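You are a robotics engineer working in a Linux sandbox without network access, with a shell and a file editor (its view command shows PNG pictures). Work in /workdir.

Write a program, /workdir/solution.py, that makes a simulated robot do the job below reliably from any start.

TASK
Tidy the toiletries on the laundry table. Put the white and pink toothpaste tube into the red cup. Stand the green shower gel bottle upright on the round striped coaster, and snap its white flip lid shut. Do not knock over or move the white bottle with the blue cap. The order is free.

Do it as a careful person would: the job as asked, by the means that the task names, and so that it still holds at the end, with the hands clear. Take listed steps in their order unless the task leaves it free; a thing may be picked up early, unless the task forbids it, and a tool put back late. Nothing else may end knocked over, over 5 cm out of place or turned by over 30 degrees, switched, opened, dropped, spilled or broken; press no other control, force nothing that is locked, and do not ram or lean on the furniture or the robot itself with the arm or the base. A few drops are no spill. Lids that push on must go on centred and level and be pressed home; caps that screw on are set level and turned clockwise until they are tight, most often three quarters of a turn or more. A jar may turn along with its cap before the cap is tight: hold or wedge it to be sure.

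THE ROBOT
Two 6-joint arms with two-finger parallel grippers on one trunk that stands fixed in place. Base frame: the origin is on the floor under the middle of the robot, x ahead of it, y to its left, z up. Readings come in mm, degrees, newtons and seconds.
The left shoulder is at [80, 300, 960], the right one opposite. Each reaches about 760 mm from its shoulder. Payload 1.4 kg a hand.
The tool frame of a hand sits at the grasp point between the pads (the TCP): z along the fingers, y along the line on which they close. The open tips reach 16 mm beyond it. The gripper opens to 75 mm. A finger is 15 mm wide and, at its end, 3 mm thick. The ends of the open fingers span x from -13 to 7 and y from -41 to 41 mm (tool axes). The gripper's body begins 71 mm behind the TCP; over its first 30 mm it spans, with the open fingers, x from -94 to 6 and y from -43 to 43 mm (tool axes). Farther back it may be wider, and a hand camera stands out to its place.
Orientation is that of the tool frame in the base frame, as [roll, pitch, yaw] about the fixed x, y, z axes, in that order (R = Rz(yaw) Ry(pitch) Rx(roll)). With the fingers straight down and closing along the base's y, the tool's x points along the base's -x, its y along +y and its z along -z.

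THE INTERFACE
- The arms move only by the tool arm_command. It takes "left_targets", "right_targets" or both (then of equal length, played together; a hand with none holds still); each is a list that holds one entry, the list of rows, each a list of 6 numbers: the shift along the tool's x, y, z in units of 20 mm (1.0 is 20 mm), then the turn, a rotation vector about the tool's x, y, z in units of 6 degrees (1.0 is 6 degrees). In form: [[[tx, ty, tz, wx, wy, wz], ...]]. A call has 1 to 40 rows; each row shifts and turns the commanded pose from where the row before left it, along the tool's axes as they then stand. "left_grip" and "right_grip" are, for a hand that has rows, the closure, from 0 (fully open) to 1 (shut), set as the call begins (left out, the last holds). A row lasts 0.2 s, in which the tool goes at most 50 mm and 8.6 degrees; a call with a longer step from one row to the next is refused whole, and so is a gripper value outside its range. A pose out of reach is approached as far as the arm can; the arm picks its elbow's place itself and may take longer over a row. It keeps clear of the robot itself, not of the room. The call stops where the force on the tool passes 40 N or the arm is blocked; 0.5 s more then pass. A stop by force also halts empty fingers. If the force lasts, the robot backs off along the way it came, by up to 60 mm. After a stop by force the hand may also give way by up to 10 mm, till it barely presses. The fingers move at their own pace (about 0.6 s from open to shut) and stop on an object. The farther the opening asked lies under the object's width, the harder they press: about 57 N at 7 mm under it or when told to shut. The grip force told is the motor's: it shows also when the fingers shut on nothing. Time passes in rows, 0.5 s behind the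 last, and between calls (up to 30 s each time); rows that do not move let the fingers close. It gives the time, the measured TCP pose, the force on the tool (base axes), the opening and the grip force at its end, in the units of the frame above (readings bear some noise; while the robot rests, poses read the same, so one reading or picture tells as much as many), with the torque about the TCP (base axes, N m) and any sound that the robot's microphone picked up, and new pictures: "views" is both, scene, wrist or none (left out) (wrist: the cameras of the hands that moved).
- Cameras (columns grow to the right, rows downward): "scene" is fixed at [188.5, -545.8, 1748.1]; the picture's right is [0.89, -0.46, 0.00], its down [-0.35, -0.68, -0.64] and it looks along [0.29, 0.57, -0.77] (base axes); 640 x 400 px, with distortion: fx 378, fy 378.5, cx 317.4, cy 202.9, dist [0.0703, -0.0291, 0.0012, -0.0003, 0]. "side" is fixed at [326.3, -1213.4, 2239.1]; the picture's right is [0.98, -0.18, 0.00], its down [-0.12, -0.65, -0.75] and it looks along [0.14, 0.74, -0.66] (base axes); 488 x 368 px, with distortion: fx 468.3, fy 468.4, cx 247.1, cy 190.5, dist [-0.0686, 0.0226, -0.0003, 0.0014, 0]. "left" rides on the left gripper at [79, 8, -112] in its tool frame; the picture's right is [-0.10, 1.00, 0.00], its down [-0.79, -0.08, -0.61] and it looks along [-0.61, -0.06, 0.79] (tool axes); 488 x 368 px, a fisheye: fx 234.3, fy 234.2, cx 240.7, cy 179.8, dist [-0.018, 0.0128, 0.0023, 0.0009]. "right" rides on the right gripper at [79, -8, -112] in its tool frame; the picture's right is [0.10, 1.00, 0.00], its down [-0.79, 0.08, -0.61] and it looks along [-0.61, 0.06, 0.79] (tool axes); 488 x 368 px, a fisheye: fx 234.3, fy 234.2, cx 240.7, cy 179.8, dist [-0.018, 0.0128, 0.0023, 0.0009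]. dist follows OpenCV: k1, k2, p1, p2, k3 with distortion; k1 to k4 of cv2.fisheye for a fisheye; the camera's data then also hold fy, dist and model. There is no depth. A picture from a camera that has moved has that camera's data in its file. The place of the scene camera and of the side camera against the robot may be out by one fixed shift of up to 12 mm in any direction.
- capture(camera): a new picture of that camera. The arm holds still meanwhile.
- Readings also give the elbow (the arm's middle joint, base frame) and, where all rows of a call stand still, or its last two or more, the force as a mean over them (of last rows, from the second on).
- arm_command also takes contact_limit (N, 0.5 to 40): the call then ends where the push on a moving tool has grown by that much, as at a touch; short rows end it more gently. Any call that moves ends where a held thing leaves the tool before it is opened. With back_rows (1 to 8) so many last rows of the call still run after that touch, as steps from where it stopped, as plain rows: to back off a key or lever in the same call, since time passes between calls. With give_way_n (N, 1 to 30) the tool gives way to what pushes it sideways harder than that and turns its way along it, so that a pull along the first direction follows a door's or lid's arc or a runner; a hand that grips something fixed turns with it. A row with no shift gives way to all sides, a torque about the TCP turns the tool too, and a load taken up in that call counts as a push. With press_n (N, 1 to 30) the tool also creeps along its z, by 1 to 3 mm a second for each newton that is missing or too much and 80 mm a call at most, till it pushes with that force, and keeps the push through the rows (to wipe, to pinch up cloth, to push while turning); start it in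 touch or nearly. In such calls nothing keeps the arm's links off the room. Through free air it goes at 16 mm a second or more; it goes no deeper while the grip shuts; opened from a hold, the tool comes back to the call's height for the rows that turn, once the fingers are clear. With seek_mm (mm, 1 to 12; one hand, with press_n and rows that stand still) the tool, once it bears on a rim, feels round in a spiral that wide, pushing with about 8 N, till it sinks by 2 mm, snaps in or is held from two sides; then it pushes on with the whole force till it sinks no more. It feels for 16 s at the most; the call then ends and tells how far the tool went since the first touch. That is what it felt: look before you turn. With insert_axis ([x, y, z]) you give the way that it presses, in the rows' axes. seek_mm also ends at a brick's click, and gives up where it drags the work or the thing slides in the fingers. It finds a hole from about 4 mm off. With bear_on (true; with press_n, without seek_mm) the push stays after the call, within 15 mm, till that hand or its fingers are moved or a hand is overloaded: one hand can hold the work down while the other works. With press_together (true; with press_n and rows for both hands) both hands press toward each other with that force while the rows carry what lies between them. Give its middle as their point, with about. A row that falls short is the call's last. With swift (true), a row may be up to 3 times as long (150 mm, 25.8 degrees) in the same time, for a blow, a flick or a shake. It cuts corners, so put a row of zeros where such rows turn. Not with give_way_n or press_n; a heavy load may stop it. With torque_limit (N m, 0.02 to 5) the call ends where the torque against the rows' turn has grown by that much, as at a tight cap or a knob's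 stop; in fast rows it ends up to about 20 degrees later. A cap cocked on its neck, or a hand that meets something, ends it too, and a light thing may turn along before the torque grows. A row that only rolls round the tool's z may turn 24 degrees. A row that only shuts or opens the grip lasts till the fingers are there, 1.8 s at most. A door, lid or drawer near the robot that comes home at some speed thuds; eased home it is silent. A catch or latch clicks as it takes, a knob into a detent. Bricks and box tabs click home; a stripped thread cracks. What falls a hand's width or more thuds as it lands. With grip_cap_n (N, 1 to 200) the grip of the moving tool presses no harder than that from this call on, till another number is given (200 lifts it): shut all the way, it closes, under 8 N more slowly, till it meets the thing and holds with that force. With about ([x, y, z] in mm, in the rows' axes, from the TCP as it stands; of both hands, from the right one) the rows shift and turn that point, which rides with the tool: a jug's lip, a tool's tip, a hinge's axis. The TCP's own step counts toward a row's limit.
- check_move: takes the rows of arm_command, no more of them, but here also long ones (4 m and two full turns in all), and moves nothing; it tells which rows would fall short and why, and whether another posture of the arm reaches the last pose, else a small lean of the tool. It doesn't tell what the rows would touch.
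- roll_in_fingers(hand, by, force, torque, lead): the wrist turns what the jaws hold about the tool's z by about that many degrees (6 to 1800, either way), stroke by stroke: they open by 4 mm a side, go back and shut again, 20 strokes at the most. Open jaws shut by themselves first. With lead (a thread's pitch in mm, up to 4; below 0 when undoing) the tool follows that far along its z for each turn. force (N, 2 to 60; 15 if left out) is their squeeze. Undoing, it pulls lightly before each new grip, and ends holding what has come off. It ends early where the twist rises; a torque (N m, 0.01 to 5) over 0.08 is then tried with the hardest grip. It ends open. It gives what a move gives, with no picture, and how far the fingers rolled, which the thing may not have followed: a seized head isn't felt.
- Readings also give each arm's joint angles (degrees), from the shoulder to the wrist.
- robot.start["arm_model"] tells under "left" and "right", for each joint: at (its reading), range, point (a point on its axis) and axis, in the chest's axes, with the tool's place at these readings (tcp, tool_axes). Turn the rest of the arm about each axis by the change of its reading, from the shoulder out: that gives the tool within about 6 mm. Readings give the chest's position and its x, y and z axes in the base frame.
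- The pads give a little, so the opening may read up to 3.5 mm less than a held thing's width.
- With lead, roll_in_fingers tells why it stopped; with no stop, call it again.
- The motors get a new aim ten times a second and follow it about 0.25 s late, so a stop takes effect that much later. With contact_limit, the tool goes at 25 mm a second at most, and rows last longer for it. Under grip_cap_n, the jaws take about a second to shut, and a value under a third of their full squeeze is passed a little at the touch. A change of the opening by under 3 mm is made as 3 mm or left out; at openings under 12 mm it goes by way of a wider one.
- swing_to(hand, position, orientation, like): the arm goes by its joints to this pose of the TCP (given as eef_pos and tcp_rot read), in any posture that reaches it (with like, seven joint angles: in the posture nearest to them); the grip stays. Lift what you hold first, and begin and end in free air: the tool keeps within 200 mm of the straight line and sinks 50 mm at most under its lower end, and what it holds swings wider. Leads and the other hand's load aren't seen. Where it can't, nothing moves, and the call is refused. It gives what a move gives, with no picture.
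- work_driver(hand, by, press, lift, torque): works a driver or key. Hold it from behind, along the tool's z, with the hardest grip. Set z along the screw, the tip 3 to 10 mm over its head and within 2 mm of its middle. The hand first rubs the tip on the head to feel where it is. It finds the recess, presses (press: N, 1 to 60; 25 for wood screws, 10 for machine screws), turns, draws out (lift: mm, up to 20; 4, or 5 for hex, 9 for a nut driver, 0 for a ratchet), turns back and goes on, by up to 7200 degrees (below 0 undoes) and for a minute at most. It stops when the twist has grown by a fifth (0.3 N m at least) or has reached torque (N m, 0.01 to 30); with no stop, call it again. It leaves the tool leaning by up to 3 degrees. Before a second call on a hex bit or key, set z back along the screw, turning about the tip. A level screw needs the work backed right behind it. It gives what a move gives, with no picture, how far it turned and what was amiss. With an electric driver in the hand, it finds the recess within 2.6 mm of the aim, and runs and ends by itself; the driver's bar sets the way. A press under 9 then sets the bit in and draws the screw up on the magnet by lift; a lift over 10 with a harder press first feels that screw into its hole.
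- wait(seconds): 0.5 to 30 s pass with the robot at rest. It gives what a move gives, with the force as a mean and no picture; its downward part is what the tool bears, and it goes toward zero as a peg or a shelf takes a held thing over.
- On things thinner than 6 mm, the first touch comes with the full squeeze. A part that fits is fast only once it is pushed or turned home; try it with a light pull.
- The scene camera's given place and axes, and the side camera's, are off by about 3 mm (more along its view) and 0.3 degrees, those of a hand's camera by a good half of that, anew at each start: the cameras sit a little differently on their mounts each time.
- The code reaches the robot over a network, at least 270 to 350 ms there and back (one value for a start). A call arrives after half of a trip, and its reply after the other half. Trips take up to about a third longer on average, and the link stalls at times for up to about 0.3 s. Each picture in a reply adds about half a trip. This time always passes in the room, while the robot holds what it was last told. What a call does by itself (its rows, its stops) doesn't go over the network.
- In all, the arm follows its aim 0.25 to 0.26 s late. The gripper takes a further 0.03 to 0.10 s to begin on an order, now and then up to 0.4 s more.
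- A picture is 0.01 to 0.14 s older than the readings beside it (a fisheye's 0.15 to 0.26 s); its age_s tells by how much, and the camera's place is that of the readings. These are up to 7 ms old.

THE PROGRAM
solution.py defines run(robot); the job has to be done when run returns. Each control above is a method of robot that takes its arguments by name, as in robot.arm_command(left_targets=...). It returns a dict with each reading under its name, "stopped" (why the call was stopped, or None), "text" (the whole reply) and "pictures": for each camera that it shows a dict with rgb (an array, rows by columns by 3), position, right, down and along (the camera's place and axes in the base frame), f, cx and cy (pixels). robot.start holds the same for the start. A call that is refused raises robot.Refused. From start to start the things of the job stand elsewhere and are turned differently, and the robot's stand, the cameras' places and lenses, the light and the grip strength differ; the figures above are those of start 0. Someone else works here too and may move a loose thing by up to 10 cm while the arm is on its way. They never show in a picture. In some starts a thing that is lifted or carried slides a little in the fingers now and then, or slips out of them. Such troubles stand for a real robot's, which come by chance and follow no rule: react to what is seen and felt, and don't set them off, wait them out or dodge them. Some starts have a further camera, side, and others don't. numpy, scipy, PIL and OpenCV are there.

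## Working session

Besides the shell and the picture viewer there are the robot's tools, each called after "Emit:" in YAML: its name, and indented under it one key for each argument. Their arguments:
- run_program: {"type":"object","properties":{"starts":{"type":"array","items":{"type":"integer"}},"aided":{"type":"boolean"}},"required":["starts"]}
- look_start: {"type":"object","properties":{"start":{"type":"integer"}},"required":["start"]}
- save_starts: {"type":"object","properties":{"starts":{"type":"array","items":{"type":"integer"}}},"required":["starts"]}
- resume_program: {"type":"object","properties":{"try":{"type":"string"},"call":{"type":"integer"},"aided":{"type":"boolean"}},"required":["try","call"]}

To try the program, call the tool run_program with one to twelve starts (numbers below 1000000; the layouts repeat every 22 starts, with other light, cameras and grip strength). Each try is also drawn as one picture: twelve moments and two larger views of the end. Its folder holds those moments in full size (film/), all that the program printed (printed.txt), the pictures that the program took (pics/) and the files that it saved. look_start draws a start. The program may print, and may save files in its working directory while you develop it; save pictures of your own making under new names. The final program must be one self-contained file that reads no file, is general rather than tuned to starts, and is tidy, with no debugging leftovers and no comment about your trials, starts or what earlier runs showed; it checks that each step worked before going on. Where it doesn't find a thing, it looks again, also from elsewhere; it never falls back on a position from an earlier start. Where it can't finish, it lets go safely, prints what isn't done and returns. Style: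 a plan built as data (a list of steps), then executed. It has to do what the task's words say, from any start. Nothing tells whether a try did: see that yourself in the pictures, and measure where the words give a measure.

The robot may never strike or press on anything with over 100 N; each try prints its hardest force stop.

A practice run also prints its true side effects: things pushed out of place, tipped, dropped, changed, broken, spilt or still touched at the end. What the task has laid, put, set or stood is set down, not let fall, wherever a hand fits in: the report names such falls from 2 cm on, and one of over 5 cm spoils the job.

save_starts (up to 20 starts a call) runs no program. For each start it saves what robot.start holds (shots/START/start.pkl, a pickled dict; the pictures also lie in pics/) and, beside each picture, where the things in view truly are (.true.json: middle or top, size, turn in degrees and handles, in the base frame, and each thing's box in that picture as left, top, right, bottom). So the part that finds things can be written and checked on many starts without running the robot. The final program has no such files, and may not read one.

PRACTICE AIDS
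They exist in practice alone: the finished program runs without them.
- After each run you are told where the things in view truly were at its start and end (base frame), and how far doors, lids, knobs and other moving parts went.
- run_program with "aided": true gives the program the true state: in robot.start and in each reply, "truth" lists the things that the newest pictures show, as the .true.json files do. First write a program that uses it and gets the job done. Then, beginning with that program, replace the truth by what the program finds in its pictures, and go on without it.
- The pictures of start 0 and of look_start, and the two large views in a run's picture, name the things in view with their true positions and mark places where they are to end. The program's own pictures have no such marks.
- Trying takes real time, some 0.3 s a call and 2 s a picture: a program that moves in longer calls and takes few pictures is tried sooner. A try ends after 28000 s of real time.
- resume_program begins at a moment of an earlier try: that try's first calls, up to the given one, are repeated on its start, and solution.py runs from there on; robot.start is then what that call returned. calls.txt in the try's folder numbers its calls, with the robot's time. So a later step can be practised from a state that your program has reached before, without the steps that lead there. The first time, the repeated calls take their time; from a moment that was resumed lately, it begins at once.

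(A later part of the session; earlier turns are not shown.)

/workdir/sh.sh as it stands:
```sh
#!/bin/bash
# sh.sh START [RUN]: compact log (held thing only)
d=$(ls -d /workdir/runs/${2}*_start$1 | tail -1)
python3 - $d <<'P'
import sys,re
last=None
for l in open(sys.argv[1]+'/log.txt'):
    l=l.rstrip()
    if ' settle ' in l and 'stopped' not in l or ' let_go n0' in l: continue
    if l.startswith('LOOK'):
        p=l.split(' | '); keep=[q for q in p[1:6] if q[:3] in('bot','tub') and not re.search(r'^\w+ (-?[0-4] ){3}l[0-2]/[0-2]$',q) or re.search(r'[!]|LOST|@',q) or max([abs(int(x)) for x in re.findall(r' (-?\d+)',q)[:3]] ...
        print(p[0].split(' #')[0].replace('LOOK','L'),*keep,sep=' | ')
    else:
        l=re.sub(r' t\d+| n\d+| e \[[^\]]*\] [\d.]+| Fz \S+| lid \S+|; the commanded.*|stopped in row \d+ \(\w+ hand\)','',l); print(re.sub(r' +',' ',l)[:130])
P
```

```bash
cd /workdir; r=$(ls runs | tail -1 | cut -c1-3); for d in runs/${r}_*; do s=${d##*start}; echo "== $s looks $(grep -c ^LOOK $d/log.txt) click $(grep 'heard: cl' $d/log.txt | sed -E 's/.*(fold_lid|press_lid).* lift (-?[0-9]+).*/\1 \2/' | cut -c1-20 | tr '\n' ' ')"; grep SHOVE $d/log.txt | cut -c1-170; ./sh.sh $s $r | grep -v "^L0" | grep -E '!|LOST|reach|leant|blocked|left the' | cut -c1-150; done
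```

```text
== 107 looks 19 click press_lid -10 
== 109 looks 19 click    SHOVE 30.0 off [  
   SHOVE 30.0 off [ 1. -1. -5.]  B[373, 245, 988] y-155 tilt 0 lid -0.0 heard: click
== 111 looks 19 click    SHOVE 38.0 off [  
   SHOVE 38.0 off [ 0.  0. -6.]  B[473, 77, 988] y49 tilt 0 lid -0.0 heard: click
== 129 looks 19 click press_lid -6 
== 131 looks 20 click press_lid -18 
== 85 looks 41 click    SHOVE 26.0 off [  
   SHOVE 26.0 off [ 1. -2. -5.]  B[512, 50, 988] y125 tilt 0 lid -0.0 heard: click
 r#102 travel [ 633 -214 1092] lift 0 op 0.0 37.4 T[690, -201, 911] y-65 tilt 96 : the held thing left the tool
L15 | tub! -44 -11 71 l0/96
== 88 looks 19 click    SHOVE 26.0 off [  
   SHOVE 26.0 off [ 1. -3. -5.]  B[479, 14, 988] y72 tilt 0 lid -0.0 heard: click
== 96 looks 18 click    SHOVE 30.0 off [  
   SHOVE 30.0 off [ 1. -0. -3.]  B[542, 308, 988] y85 tilt 0 lid -0.0 heard: click
```

```bash
cd /workdir && ls && wc -l src/*.py && cat mk.sh
```

```text
cam.py
dev
ed.py
ev.sh
kb.sh
last.sh
lg.sh
mk.sh
pics
runs
sh.sh
shots
solution.py
src
src_v1
src_v2
src_v3
src_v4
src_v5
start0
t1.sh
tab.py
viz
  119 src/1_base.py
  188 src/2_things.py
  176 src/3_view.py
  222 src/4_arm.py
  250 src/5_world.py
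  119 src/6_ways.py
  228 src/7_choices.py
  276 src/8_work.py
   36 src/9_plan.py
 1614 total
#!/bin/bash
# mk.sh            -> final program;   mk.sh dev/x.py -> library + experiment
cd /workdir
if [ -z "$1" ]; then cat src/[1-9]*.py > solution.py; else cat src/[1-9]*.py dev/xlib.py "$1" > solution.py; fi
python3 -c "
s=open('solution.py').read().rstrip()+'\n'; open('solution.py','w').write(s); compile(s,'solution.py','exec')"
```

```bash
cd /workdir && ./sh.sh 85 035 | cut -c1-260 | head -230
```

```text
L0 | cup 8 -4 -0 | cle 7 -3 0 | bot 7 -4 -0 l0/0 | coa 7 -4 0 | tub 8 -4 0 l0/0
 l#3 travel [ 257 249 1124] lift 0 op 75.2 0.1
 r#4 travel [ 254 -248 1123] lift 0 op 75.2 0.0
L1
 l#9 travel [ 386 112 1127] lift 0 op 0.0 45.7
L2
 l#13 travel [ 466 26 1134] lift 0 op 0.0 45.3
L3
 l#20 fold_lid [ 510 61 1105] lift 0 op 0.0 45.3
 l#21 fold_lid [ 510 61 1128] lift 0 op 0.0 45.4
L4
 l#25 travel [ 521 57 1121] lift 0 op 0.0 45.8
L5
 l#30 press_lid [ 522 57 1101] lift 0 op 0.0 45.9
 l#34 press_lid [ 523 56 1097] lift 0 op 0.0 45.3
 l#35 press_lid [ 523 57 1096] lift -3 op 0.0 45.6 B[512, 50, 988] y125 tilt 0 T[561, -277, 982] y36 tilt 0
 l#36 press_lid [ 524 56 1095] lift -6 op 0.0 45.2 B[512, 50, 988] y125 tilt 0 T[561, -277, 982] y36 tilt 0
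 l#37 press_lid [ 523 55 1094] lift -8 op 0.0 45.5 B[512, 50, 988] y125 tilt 0 T[561, -277, 982] y36 tilt 0
 l#38 press_lid [ 524 55 1093] lift -10 op 0.0 45.7 B[512, 50, 988] y125 tilt 0 T[561, -277, 982] y36 tilt 0
 SHOVE 26.0 off [ 1. -2. -5.] B[512, 50, 988] y125 tilt 0 heard: click
 l#40 press_lid [ 523 57 1094] lift 0 op 0.0 45.6
 l#41 press_lid [ 521 59 1120] lift 0 op 0.0 44.9
L6
 l#45 travel [ 467 24 1075] lift 0 op 74.8 0.1
L7
 l#50 grasp [ 501 44 1060] lift 0 op 74.8 0.1
 l#52 grasp [ 520 55 1051] lift 0 op 74.8 0.1
 l#57 take_up [ 518 55 1085] lift 3 op 37.2 41.8 B[511, 51, 1012] y125 tilt 0
L8
 l#62 travel [ 617 162 1085] lift 3 op 37.2 41.7 B[609, 159, 1012] y114 tilt 1
L9
 l#67 travel [ 697 247 1096] lift 3 op 37.2 42.1 B[690, 245, 1023] y106 tilt 0
L10
 l#73 set_down [ 697 244 1070] lift 3 op 37.2 42.0 B[689, 244, 996] y105 tilt 0
 l#77 set_down [ 700 243 1067] lift 0 op 37.2 42.1 B[692, 243, 996] y105 tilt 0
 l#80 let_go [ 639 232 1087] lift 0 op 75.2 0.1
L11
 l#84 travel [ 255 249 1125] lift 0 op 75.2 0.0
 r#85 travel [ 401 -272 1066] lift 0 op 75.2 0.0
L12
 r#89 travel [ 499 -287 1030] lift 0 op 75.2 0.1
L13
 r#93 grasp [ 537 -279 1018] lift 0 op 75.2 0.0
 r#94 grasp [ 560 -275 1011] lift 0 op 75.2 0.0
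 r#97 take_up [ 563 -275 1033] lift 1 op 17.6 15.4 T[560, -279, 999] y12 tilt 1
L14
 r#102 travel [ 633 -214 1092] lift 0 op 0.0 37.4 T[690, -201, 911] y-65 tilt 96 : the held thing left the tool
 r#104 recover [ 633 -214 1092] lift 0 op 0.0 37.3
L15 | tub! -44 -11 71 l0/96
 r#108 travel [ 253 -247 1125] lift 0 op 0.0 38.1
L16 | tub 3 11 2 l94/96
 r#113 travel [ 493 -231 1018] lift 0 op 75.2 0.0
L17 | tub 2 8 3 l94/96
 r#117 travel [ 599 -221 971] lift 0 op 75.2 0.1
L18 | tub 1 7 3 l94/96
 r#123 grasp [ 623 -223 941] lift 0 op 75.2 0.1
 r#124 grasp [ 639 -223 923] lift 0 op 75.2 0.0
 r#127 take_up [ 641 -223 947] lift 1 op 38.0 10.1 T[695, -217, 936] y-83 tilt 96
L19 | tub? 2 2 -1 l96/96
 r#133 travel [ 534 -158 941] lift 1 op 38.0 9.7 T[568, -117, 932] y-37 tilt 96
L20 | tub 1 0 0 l96/96
 r#138 travel [519 -89 946] lift 1 op 38.0 10.3 T[518, -34, 937] y0 tilt 96
L21 | tub 1 -0 1 l96/96
 r#145 set_down [521 -89 930] lift 1 op 38.0 10.5 T[520, -32, 921] y0 tilt 96
 r#147 set_down [519 -89 920] lift 0 op 38.0 9.0 T[520, -32, 912] y-1 tilt 96
 r#150 let_go [ 511 -132 968] lift 0 op 75.2 0.0
L22 | tub 2 -1 -2 l99/96
 r#154 travel [ 255 -249 1126] lift 0 op 75.2 0.0
 l#155 travel [ 443 54 1025] lift 0 op 75.2 0.1
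L23 | tub 2 -1 -2 l98/96
 l#159 travel [512 12 969] lift 0 op 75.2 0.2
L24 | tub 2 -1 -1 l98/96
 l#165 grasp [517 -14 939] lift 0 op 75.2 0.0
 l#168 grasp [523 -32 925] lift 0 op 75.2 0.1
 l#173 take_up [521 -32 944] lift 1 op 43.6 15.8 T[520, -30, 935] y13 tilt 78
L25 | tub -6 -1 2 l75/78
 l#178 travel [ 517 44 1009] lift 1 op 42.8 11.7 T[511, 36, 1004] y161 tilt 40
L26 | tub? 9 -1 8 l31/40
 l#184 travel [513 75 999] lift 1 op 42.8 11.4 T[510, 65, 996] y-162 tilt 10
L27 | tub 12 1 -28 l2/10
 l#189 travel [ 510 41 1032] lift 1 op 42.8 11.2 T[510, 33, 1031] y-155 tilt 10
L28 | tub 7 -1 -27 l2/10
 l#197 set_down [ 516 44 1011] lift 1 op 42.8 12.2 T[514, 32, 1010] y-159 tilt 7
 l#199 set_down [ 514 45 1002] lift 0 op 42.8 11.6 T[511, 34, 1001] y-158 tilt 7
 l#202 let_go [ 511 86 1057] lift 0 op 74.8 0.0
L29
 l#207 travel [ 255 248 1126] lift 0 op 74.8 0.0
 r#208 travel [ 397 -60 1058] lift 0 op 75.2 0.1
L30
 r#212 travel [ 459 20 1029] lift 0 op 75.2 0.0
L31
 r#217 grasp [ 498 33 1020] lift 0 op 75.2 0.1
 r#218 grasp [ 519 42 1012] lift 0 op 75.2 0.0
 r#221 take_up [ 524 45 1038] lift 1 op 12.8 3.6 T[526, 46, 984] y-158 tilt 2
L32 | tub 0 1 1 l3/3
 r#226 travel [ 528 43 1036] lift 1 op 12.4 14.8 T[529, 46, 983] y-154 tilt 0
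L33
 r#233 set_down [ 527 44 1043] lift 1 op 12.4 14.3 T[530, 45, 990] y-154 tilt 0
 r#234 set_down [ 527 43 1034] lift 0 op 12.4 14.3 T[529, 45, 983] y-154 tilt 0
 r#237 let_go [ 470 18 1057] lift 0 op 52.4 0.1
L34
 r#241 travel [ 475 13 1030] lift 0 op 75.2 0.0
L35
 r#245 grasp [ 507 33 1020] lift 0 op 75.2 0.0
 r#246 grasp [ 528 44 1015] lift 0 op 75.2 0.1
 r#249 take_up [ 530 45 1030] lift 1 op 18.0 14.2 T[528, 45, 999] y-151 tilt 1
L36
 r#254 travel [ 649 -54 1094] lift 1 op 18.0 14.7 T[650, -53, 1066] y-147 tilt 8
L37 | tub 1 1 -0 l8/8
 r#259 travel [ 731 -119 1141] lift 1 op 17.2 10.9 T[736, -118, 1111] y-144 tilt 15
L38 | tub 1 1 -0 l15/15
 r#266 set_down [ 764 -110 1033] lift 1 op 17.2 11.3 T[770, -113, 1002] y-145 tilt 15
 r#269 set_down [ 763 -109 1020] lift 0 op 17.2 10.4 T[769, -111, 989] y-145 tilt 14
 r#272 let_go [ 711 -145 1018] lift 0 op 57.2 0.2
L39
 r#276 travel [ 254 -249 1125] lift 0 op 57.2 0.1
L40
```

```bash
cd /workdir && cat src/1_base.py src/2_things.py
```

```text
"""Tidy the toiletries: shut the gel bottle's lid, stand it on the coaster, put the tube in the cup.

The things are found by fitting their known shapes to the edges in all pictures at once; the
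same fit tells how far the cameras and the arms' joints are off. Units: mm, degrees, newtons.
A pose is a 4 x 4 matrix in the base frame.
"""
import itertools
from collections import Counter, namedtuple
from contextlib import suppress

import cv2
import numpy as np
from scipy.sparse.csgraph import dijkstra
from scipy.spatial.distance import cdist
from scipy.spatial.transform import Rotation

TABLE = 900.0                                   # height of the table top
UP = np.array([0.0, 0.0, 1.0])
RAD = np.pi / 180


class Trouble(Exception):
    """An attempt at a step didn't work; the step may be tried anew."""


# ---------------------------------------------------------------- geometry

def unit(v):
    return v / (np.linalg.norm(v, axis=-1, keepdims=True) + 1e-12)


def ramp(v, zero, one):
    return np.clip((v - zero) / (one - zero), 0, 1)


def turn(axes, degrees):
    return Rotation.from_euler(axes, degrees, degrees=True).as_matrix()


def pose(place=(0, 0, 0), axes=np.eye(3)):
    """A pose, or a stack of them."""
    place, axes = np.asarray(place, float), np.asarray(axes, float)
    T = np.zeros(np.broadcast_shapes(place.shape[:-1], axes.shape[:-2]) + (4, 4))
    T[..., :3, :3], T[..., :3, 3], T[..., 3, 3] = axes, place, 1
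    return T


def inverse(T):
    back = np.swapaxes(T[..., :3, :3], -1, -2)
    return pose(-(back @ T[..., :3, 3:])[..., 0], back)


def apply(T, points):
    return np.asarray(points, float) @ T[:3, :3].T + T[:3, 3]


def placed(poses, points):
    """The same points in each of a stack of poses."""
    return points @ np.swapaxes(poses[..., :3, :3], -1, -2) + poses[..., None, :3, 3]


def shifted(T, by):
    return pose(T[..., :3, 3] + by, T[..., :3, :3])


def backed(T, by):
    """T drawn back along its own z."""
    return shifted(T, -by * T[..., :3, 2])


def nudged(T, step):
    """T shifted by step[:3] and turned about its own origin by step[3:] (radians)."""
    return pose(T[..., :3, 3] + step[:3], Rotation.from_rotvec(step[3:]).as_matrix() @ T[..., :3, :3])


def difference(T, origin):
    """The step that nudges origin into T."""
    return np.r_[T[:3, 3] - origin[:3, 3],
                 Rotation.from_matrix(T[:3, :3] @ origin[:3, :3].T).as_rotvec()]


def effort(poses, others):
    """A length that stands for the shift and the turn between poses."""
    cosine = ((poses[..., :3, :3] * others[..., :3, :3]).sum((-1, -2)) - 1) / 2
    return np.hypot(np.linalg.norm(poses[..., :3, 3] - others[..., :3, 3], axis=-1),
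                    150 * np.arccos(np.clip(cosine, -1, 1)))


def between(start, end, stride, swing, least=1):
    """Evenly spaced poses after start, up to and with end."""
    step = difference(end, start)
    count = int(max(np.linalg.norm(step[:3]) / stride, np.linalg.norm(step[3:]) / RAD / swing)) + least
    part = np.arange(1, count + 1)[:, None] / count
    return pose(start[:3, 3] + part * step[:3],
                Rotation.from_rotvec(part * step[3:]).as_matrix() @ start[:3, :3])


def pointing(heading, dip):
    """Tool axes: fingers toward the heading, dipped below level, closing sideways."""
    a, d = np.broadcast_arrays(np.radians(heading), np.radians(dip))
    z = np.stack([np.cos(a) * np.cos(d), np.sin(a) * np.cos(d), -np.sin(d)], -1)
    y = np.stack([-np.sin(a), np.cos(a), 0 * a], -1)
    return np.stack([np.cross(y, z), y, z], -1)


def grid(*ranges):
    """All combinations of these values, as one flat array for each."""
    return [values.ravel() for values in np.meshgrid(*ranges, indexing="ij")]


def bearing(v):
    return np.degrees(np.arctan2(v[..., 1], v[..., 0]))


def spread(*sigmas):
    """Variances from three lengths and three angles."""
    return (np.array(sigmas, float) * [1, 1, 1, RAD, RAD, RAD]) ** 2


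# ---------------------------------------------------------------- the things

WHITE, GREEN, RED, GLAZE, PINK, SEAM, BLUE, DARK, MOTLEY, STRIPED = range(10)


class Shape:
    """A body lofted through rings (height, half width, half depth), with painted patches.

    A patch is (colour, from height, to height, from angle, to angle). MOTLEY and STRIPED faces
    show no edge that can be relied on.
    """

    def __init__(self, rings, colour, patches=(), power=2.0):
        self.rings, self.power = np.array(rings, float), power
        self.low, self.high, self.radius = rings[0][0], rings[-1][0], self.rings[:, 1:].max()
        marks = np.unique(np.r_[self.rings[:, 0], [z for p in patches for z in p[1:3]]])
        levels = [np.linspace(a, b, int((b - a) / 5) + 1, endpoint=False)
                  for a, b in zip(marks, marks[1:])]
        levels = np.concatenate([[self.low], *levels, [self.high, self.high]])
        angles = np.unique(np.r_[np.arange(0, 360, 7.5), [a % 360 for p in patches for a in p[3:]]])
        wide, deep = self.half(levels)
        wide[[0, -1]] = deep[[0, -1]] = 0
        c, s = np.cos(angles * RAD), np.sin(angles * RAD)
        r = (abs(c) ** power + abs(s) ** power) ** (-1 / power)
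        here = np.stack([np.outer(wide, r * c), np.outer(deep, r * s), np.outer(levels, 1 + 0 * r)], -1)
        onward = np.roll(here, -1, 1)

        area = np.cross(onward[1:] - here[:-1], here[1:] - onward[:-1]).reshape(-1, 3) / 2
        self.area, self.normal = np.linalg.norm(area, axis=1), unit(area)
        self.centre = ((here[1:] + here[:-1] + onward[1:] + onward[:-1]) / 4).reshape(-1, 3)
        self.colour = np.full(len(area), colour)
        around = np.tile(angles + np.diff(np.r_[angles, 360]) / 2, len(levels) - 1)
        for paint, z0, z1, a0, a1 in patches:
            within = (z0 <= self.centre[:, 2]) & (self.centre[:, 2] <= z1)
            self.colour[within & ((around - a0) % 360 < a1 - a0)] = paint

        faces = np.arange(len(area)).reshape(len(levels) - 1, -1)
        self.sides = (np.r_[faces[1:-1].ravel(), faces[:-1].ravel()],
                      np.r_[np.roll(faces, 1, 1)[1:-1].ravel(), faces[1:].ravel()])
        tails = np.concatenate([here[1:-2], here[1:-1]]).reshape(-1, 3)
        heads = np.concatenate([here[2:-1], onward[1:-1]]).reshape(-1, 3)
        self.middle, self.edge = (tails + heads) / 2, heads - tails
        some = np.linspace(1, len(levels) - 2, len(levels) // 5 + 2).astype(int)
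        self.skin = here[some, ::6].reshape(-1, 3)

    def half(self, z):
        return (np.interp(z, self.rings[:, 0], self.rings[:, 1]),
                np.interp(z, self.rings[:, 0], self.rings[:, 2]))

    def outline(self, eye):
        """The edges that show from the eye: points, outward normals, inner colours, lengths."""
        ray = unit(eye - self.middle)
        n1, n2 = (self.normal[side] for side in self.sides)
        c1, c2 = (self.colour[side] for side in self.sides)
        d1, d2 = (n1 * ray).sum(1), (n2 * ray).sum(1)
        rim = (d1 > 0) != (d2 > 0)
        border = (np.minimum(d1, d2) > 0.3) & ((c1 == WHITE) != (c2 == WHITE))
        first = np.where(rim, d1 > 0, c1 != WHITE)
        colour = np.where(first, c1, c2)
        k = np.flatnonzero((rim | border) & (colour < MOTLEY))
        across = np.cross(self.edge[k], ray[k])
        onward = self.centre[self.sides[1][k]] - self.centre[self.sides[0][k]]
        sign = np.sign((across * onward).sum(1)) * np.where(first[k], 1, -1)
        out = np.where(rim[k, None], abs(d2[k, None]) * n1[k] + abs(d1[k, None]) * n2[k],
                       across * sign[:, None])
        return self.middle[k], unit(out), colour[k], np.linalg.norm(across, axis=1)

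    def hides(self, eye, points):
        """Which of the points lie behind or in this body, seen from the eye."""
        ray = eye - points + 1e-6
        flat = (ray[:, :2] ** 2).sum(1)
        nearest, half = -(points[:, :2] * ray[:, :2]).sum(1) / flat, self.radius / np.sqrt(flat)
        ends = np.sort((np.array([[self.low], [self.high]]) - points[:, 2]) / ray[:, 2], axis=0)
        enter = np.maximum(np.maximum(nearest - half, ends[0]), 0)
        leave = np.minimum(np.minimum(nearest + half, ends[1]), 1)
        hidden = leave > enter
        along = np.linspace(enter[hidden], leave[hidden], 15, axis=1)
        p = points[hidden, None] + along[..., None] * ray[hidden, None]
        wide, deep = self.half(p[..., 2])
        hidden[hidden] = ((abs(p[..., 0]) / (wide + 0.5)) ** self.power
                          + (abs(p[..., 1]) / np.maximum(deep + 0.5, 3)) ** self.power < 1).any(1)
        return hidden

    def distance(self, points):
        x, y, z = np.moveaxis(points, -1, 0)
        wide, deep = self.half(z)
        side = np.hypot(np.maximum(abs(x) - wide + deep, 0), y) - deep
        end = np.maximum(self.low - z, z - self.high)
        return np.where((side > 0) & (end > 0), np.hypot(side, end), np.maximum(side, end))


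SHAPES = {
    "gel": Shape([(0, 29.5, 17.5), (4, 33, 19.8), (21, 33.2, 21), (35, 33.4, 21.3), (50, 32.2, 20.7),
                  (65, 29.8, 19.2), (80, 31.2, 20.2), (95, 33.2, 20.5), (110, 33.5, 20.3),
                  (122, 32.6, 19.8), (131, 28.3, 17.2), (140, 23.7, 16.4), (148, 19.2, 16.4),
                  (155, 15.8, 15.6), (163, 14.4, 14)],
                 GREEN, [(WHITE, 21, 95, 35, 145), (WHITE, 17, 105.5, 212, 328)], power=2.6),
    "collar": Shape([(161, 19.3, 19.3), (174.8, 19.3, 19.3)], WHITE),
    "lid": Shape([(175, 19, 19), (184.4, 19, 19)], WHITE),
    "tube": Shape([(0, 17.2, 17.2), (22, 17, 17), (38, 17.8, 17.8), (55, 18.6, 17.5), (70, 19.7, 16),
                   (85, 21.6, 13.3), (100, 23.3, 9.9), (120, 25.6, 4.5), (140, 27.4, 1.2),
                   (165, 27.9, 0.9)],
                  WHITE, [(PINK, 22, 38, 0, 360), (SEAM, 160.7, 165, 0, 360),
                          (PINK, 38, 63, 196, 344), (MOTLEY, 63, 82, 196, 344),
                          (PINK, 38, 63, 78, 101), (MOTLEY, 63, 82, 78, 101)]),
    "cup": Shape([(0, 29, 29), (12, 32.8, 32.8), (25, 38.2, 38.2), (40, 39.4, 39.4),
                  (60, 39.8, 39.8), (89.5, 42.3, 42.3)], GLAZE, [(RED, 84, 89.5, 0, 360)]),
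    "coaster": Shape([(0, 57.2, 57.2), (7.9, 57.2, 57.2), (8, 44, 44), (8.1, 26, 26)],
                     DARK, [(STRIPED, 8, 8.1, 0, 360)]),
    "cleaner": Shape([(0, 38, 38), (150, 38, 38), (180, 20, 20), (193, 17, 17)], MOTLEY),
    "cap": Shape([(191.7, 19.4, 19.4), (213.6, 19.4, 19.4)], BLUE),
}
COASTER_TOP, CUP_RIM = 8.0, 89.5
HINGE = np.array([0, 19.5, 177.0])              # of the flip lid; its axis is the bottle's x


def circle(radius, height, colour, weight, count=8):
    return [(radius * np.cos(a), radius * np.sin(a), height, colour, weight / count)
            for a in np.arange(count) * 2 * np.pi / count]


# For each thing: its parts; clues (x, y, z, colour, weight) for finding it in a picture; the
# turns to try when it stands; and, if it can fall over, its roll, height and slope as it lies.
KINDS = {
    "cup": dict(parts=["cup"], turns=[0],
                clues=circle(22, 25, RED, 0.5, 4) + circle(30, 75, RED, 0.5, 4)
                + circle(75, 45, RED, -1)),
    "cleaner": dict(parts=["cleaner", "cap"], turns=[0],
                    clues=circle(8, 203, BLUE, 0.8, 4) + circle(50, 203, BLUE, -0.8, 4)
                    + [(0, 0, 150, WHITE, 0.2)]),
    "bottle": dict(parts=["gel", "collar", "lid"], turns=range(0, 360, 45), lying=[(0, 21, 0), (90, 33, 0)],
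                   weight=2.6, middle=75, lying_grips=(170,), squeeze=45,
                   clues=[(0, 0, z, GREEN, 0.25) for z in (2, 114, 130, 145)]
                   + [(0, 0, z, GREEN, -0.5) for z in (-45, 200)]),
    "coaster": dict(parts=["coaster"], turns=[0],
                    clues=circle(15, 8, STRIPED, 0.3, 4) + circle(38, 8, STRIPED, 0.7, 12)
                    + circle(80, 0, STRIPED, -1, 12)),
    "tube": dict(parts=["tube"], turns=range(0, 360, 45), lying=[(0, 19, 6)],
                 weight=1.3, middle=55, lying_grips=(80, 25), squeeze=14,
                 clues=circle(15, 30, PINK, 1.0, 6) + [(0, 0, 163, PINK, 0.5)]
                 + [(0, 0, z, WHITE, 0.1) for z in (105, 135)]
                 + [(0, 0, z, PINK, -0.4) for z in (-30, 110, 195)]
                 + circle(38, 30, PINK, -1.6)),
}


class Thing:
    def __init__(self, name):
        self.name, self.kind = name, KINDS[name]
        self.pose = None                        # of the middle of its foot, z along its axis
        self.taken_from = None                  # its place when it was last gripped
        self.lid = None                         # the lid's angle, once it has been seen
        self.seen = 0                           # the last look's verdict on that pose

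    @property
    def place(self):
        return self.pose[:3, 3]

    @property
    def lean(self):
        return np.degrees(np.arccos(np.clip(self.pose[2, 2], -1, 1)))

    @property
    def lies(self):
        return self.lean > 40

    def parts(self):
        for part in self.kind["parts"]:
            if part != "lid":
                yield SHAPES[part], self.pose
            elif self.lid is not None:
                yield SHAPES[part], self.pose @ pose(HINGE, turn("x", -self.lid)) @ pose(-HINGE)

    def skin(self):
        """Points spread over its surface, in its own frame."""
        return np.concatenate([apply(inverse(self.pose) @ T, shape.skin) for shape, T in self.parts()])

    def distance(self, points):
        return np.min([shape.distance(apply(inverse(T), points)) for shape, T in self.parts()], 0)

    def postures(self):
        """The ways in which it can rest on the table, at x = y = 0, in groups that look alike."""
        yield [pose(TABLE * UP, turn("z", yaw)) for yaw in self.kind["turns"]]
        for (roll, height, slope), yaw in itertools.product(self.kind.get("lying", ()), range(0, 360, 20)):
            yield [pose((TABLE + height) * UP, turn("zxz", [roll + flip, 90 + slope, yaw]))
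                   for flip in (0, 180)]
```

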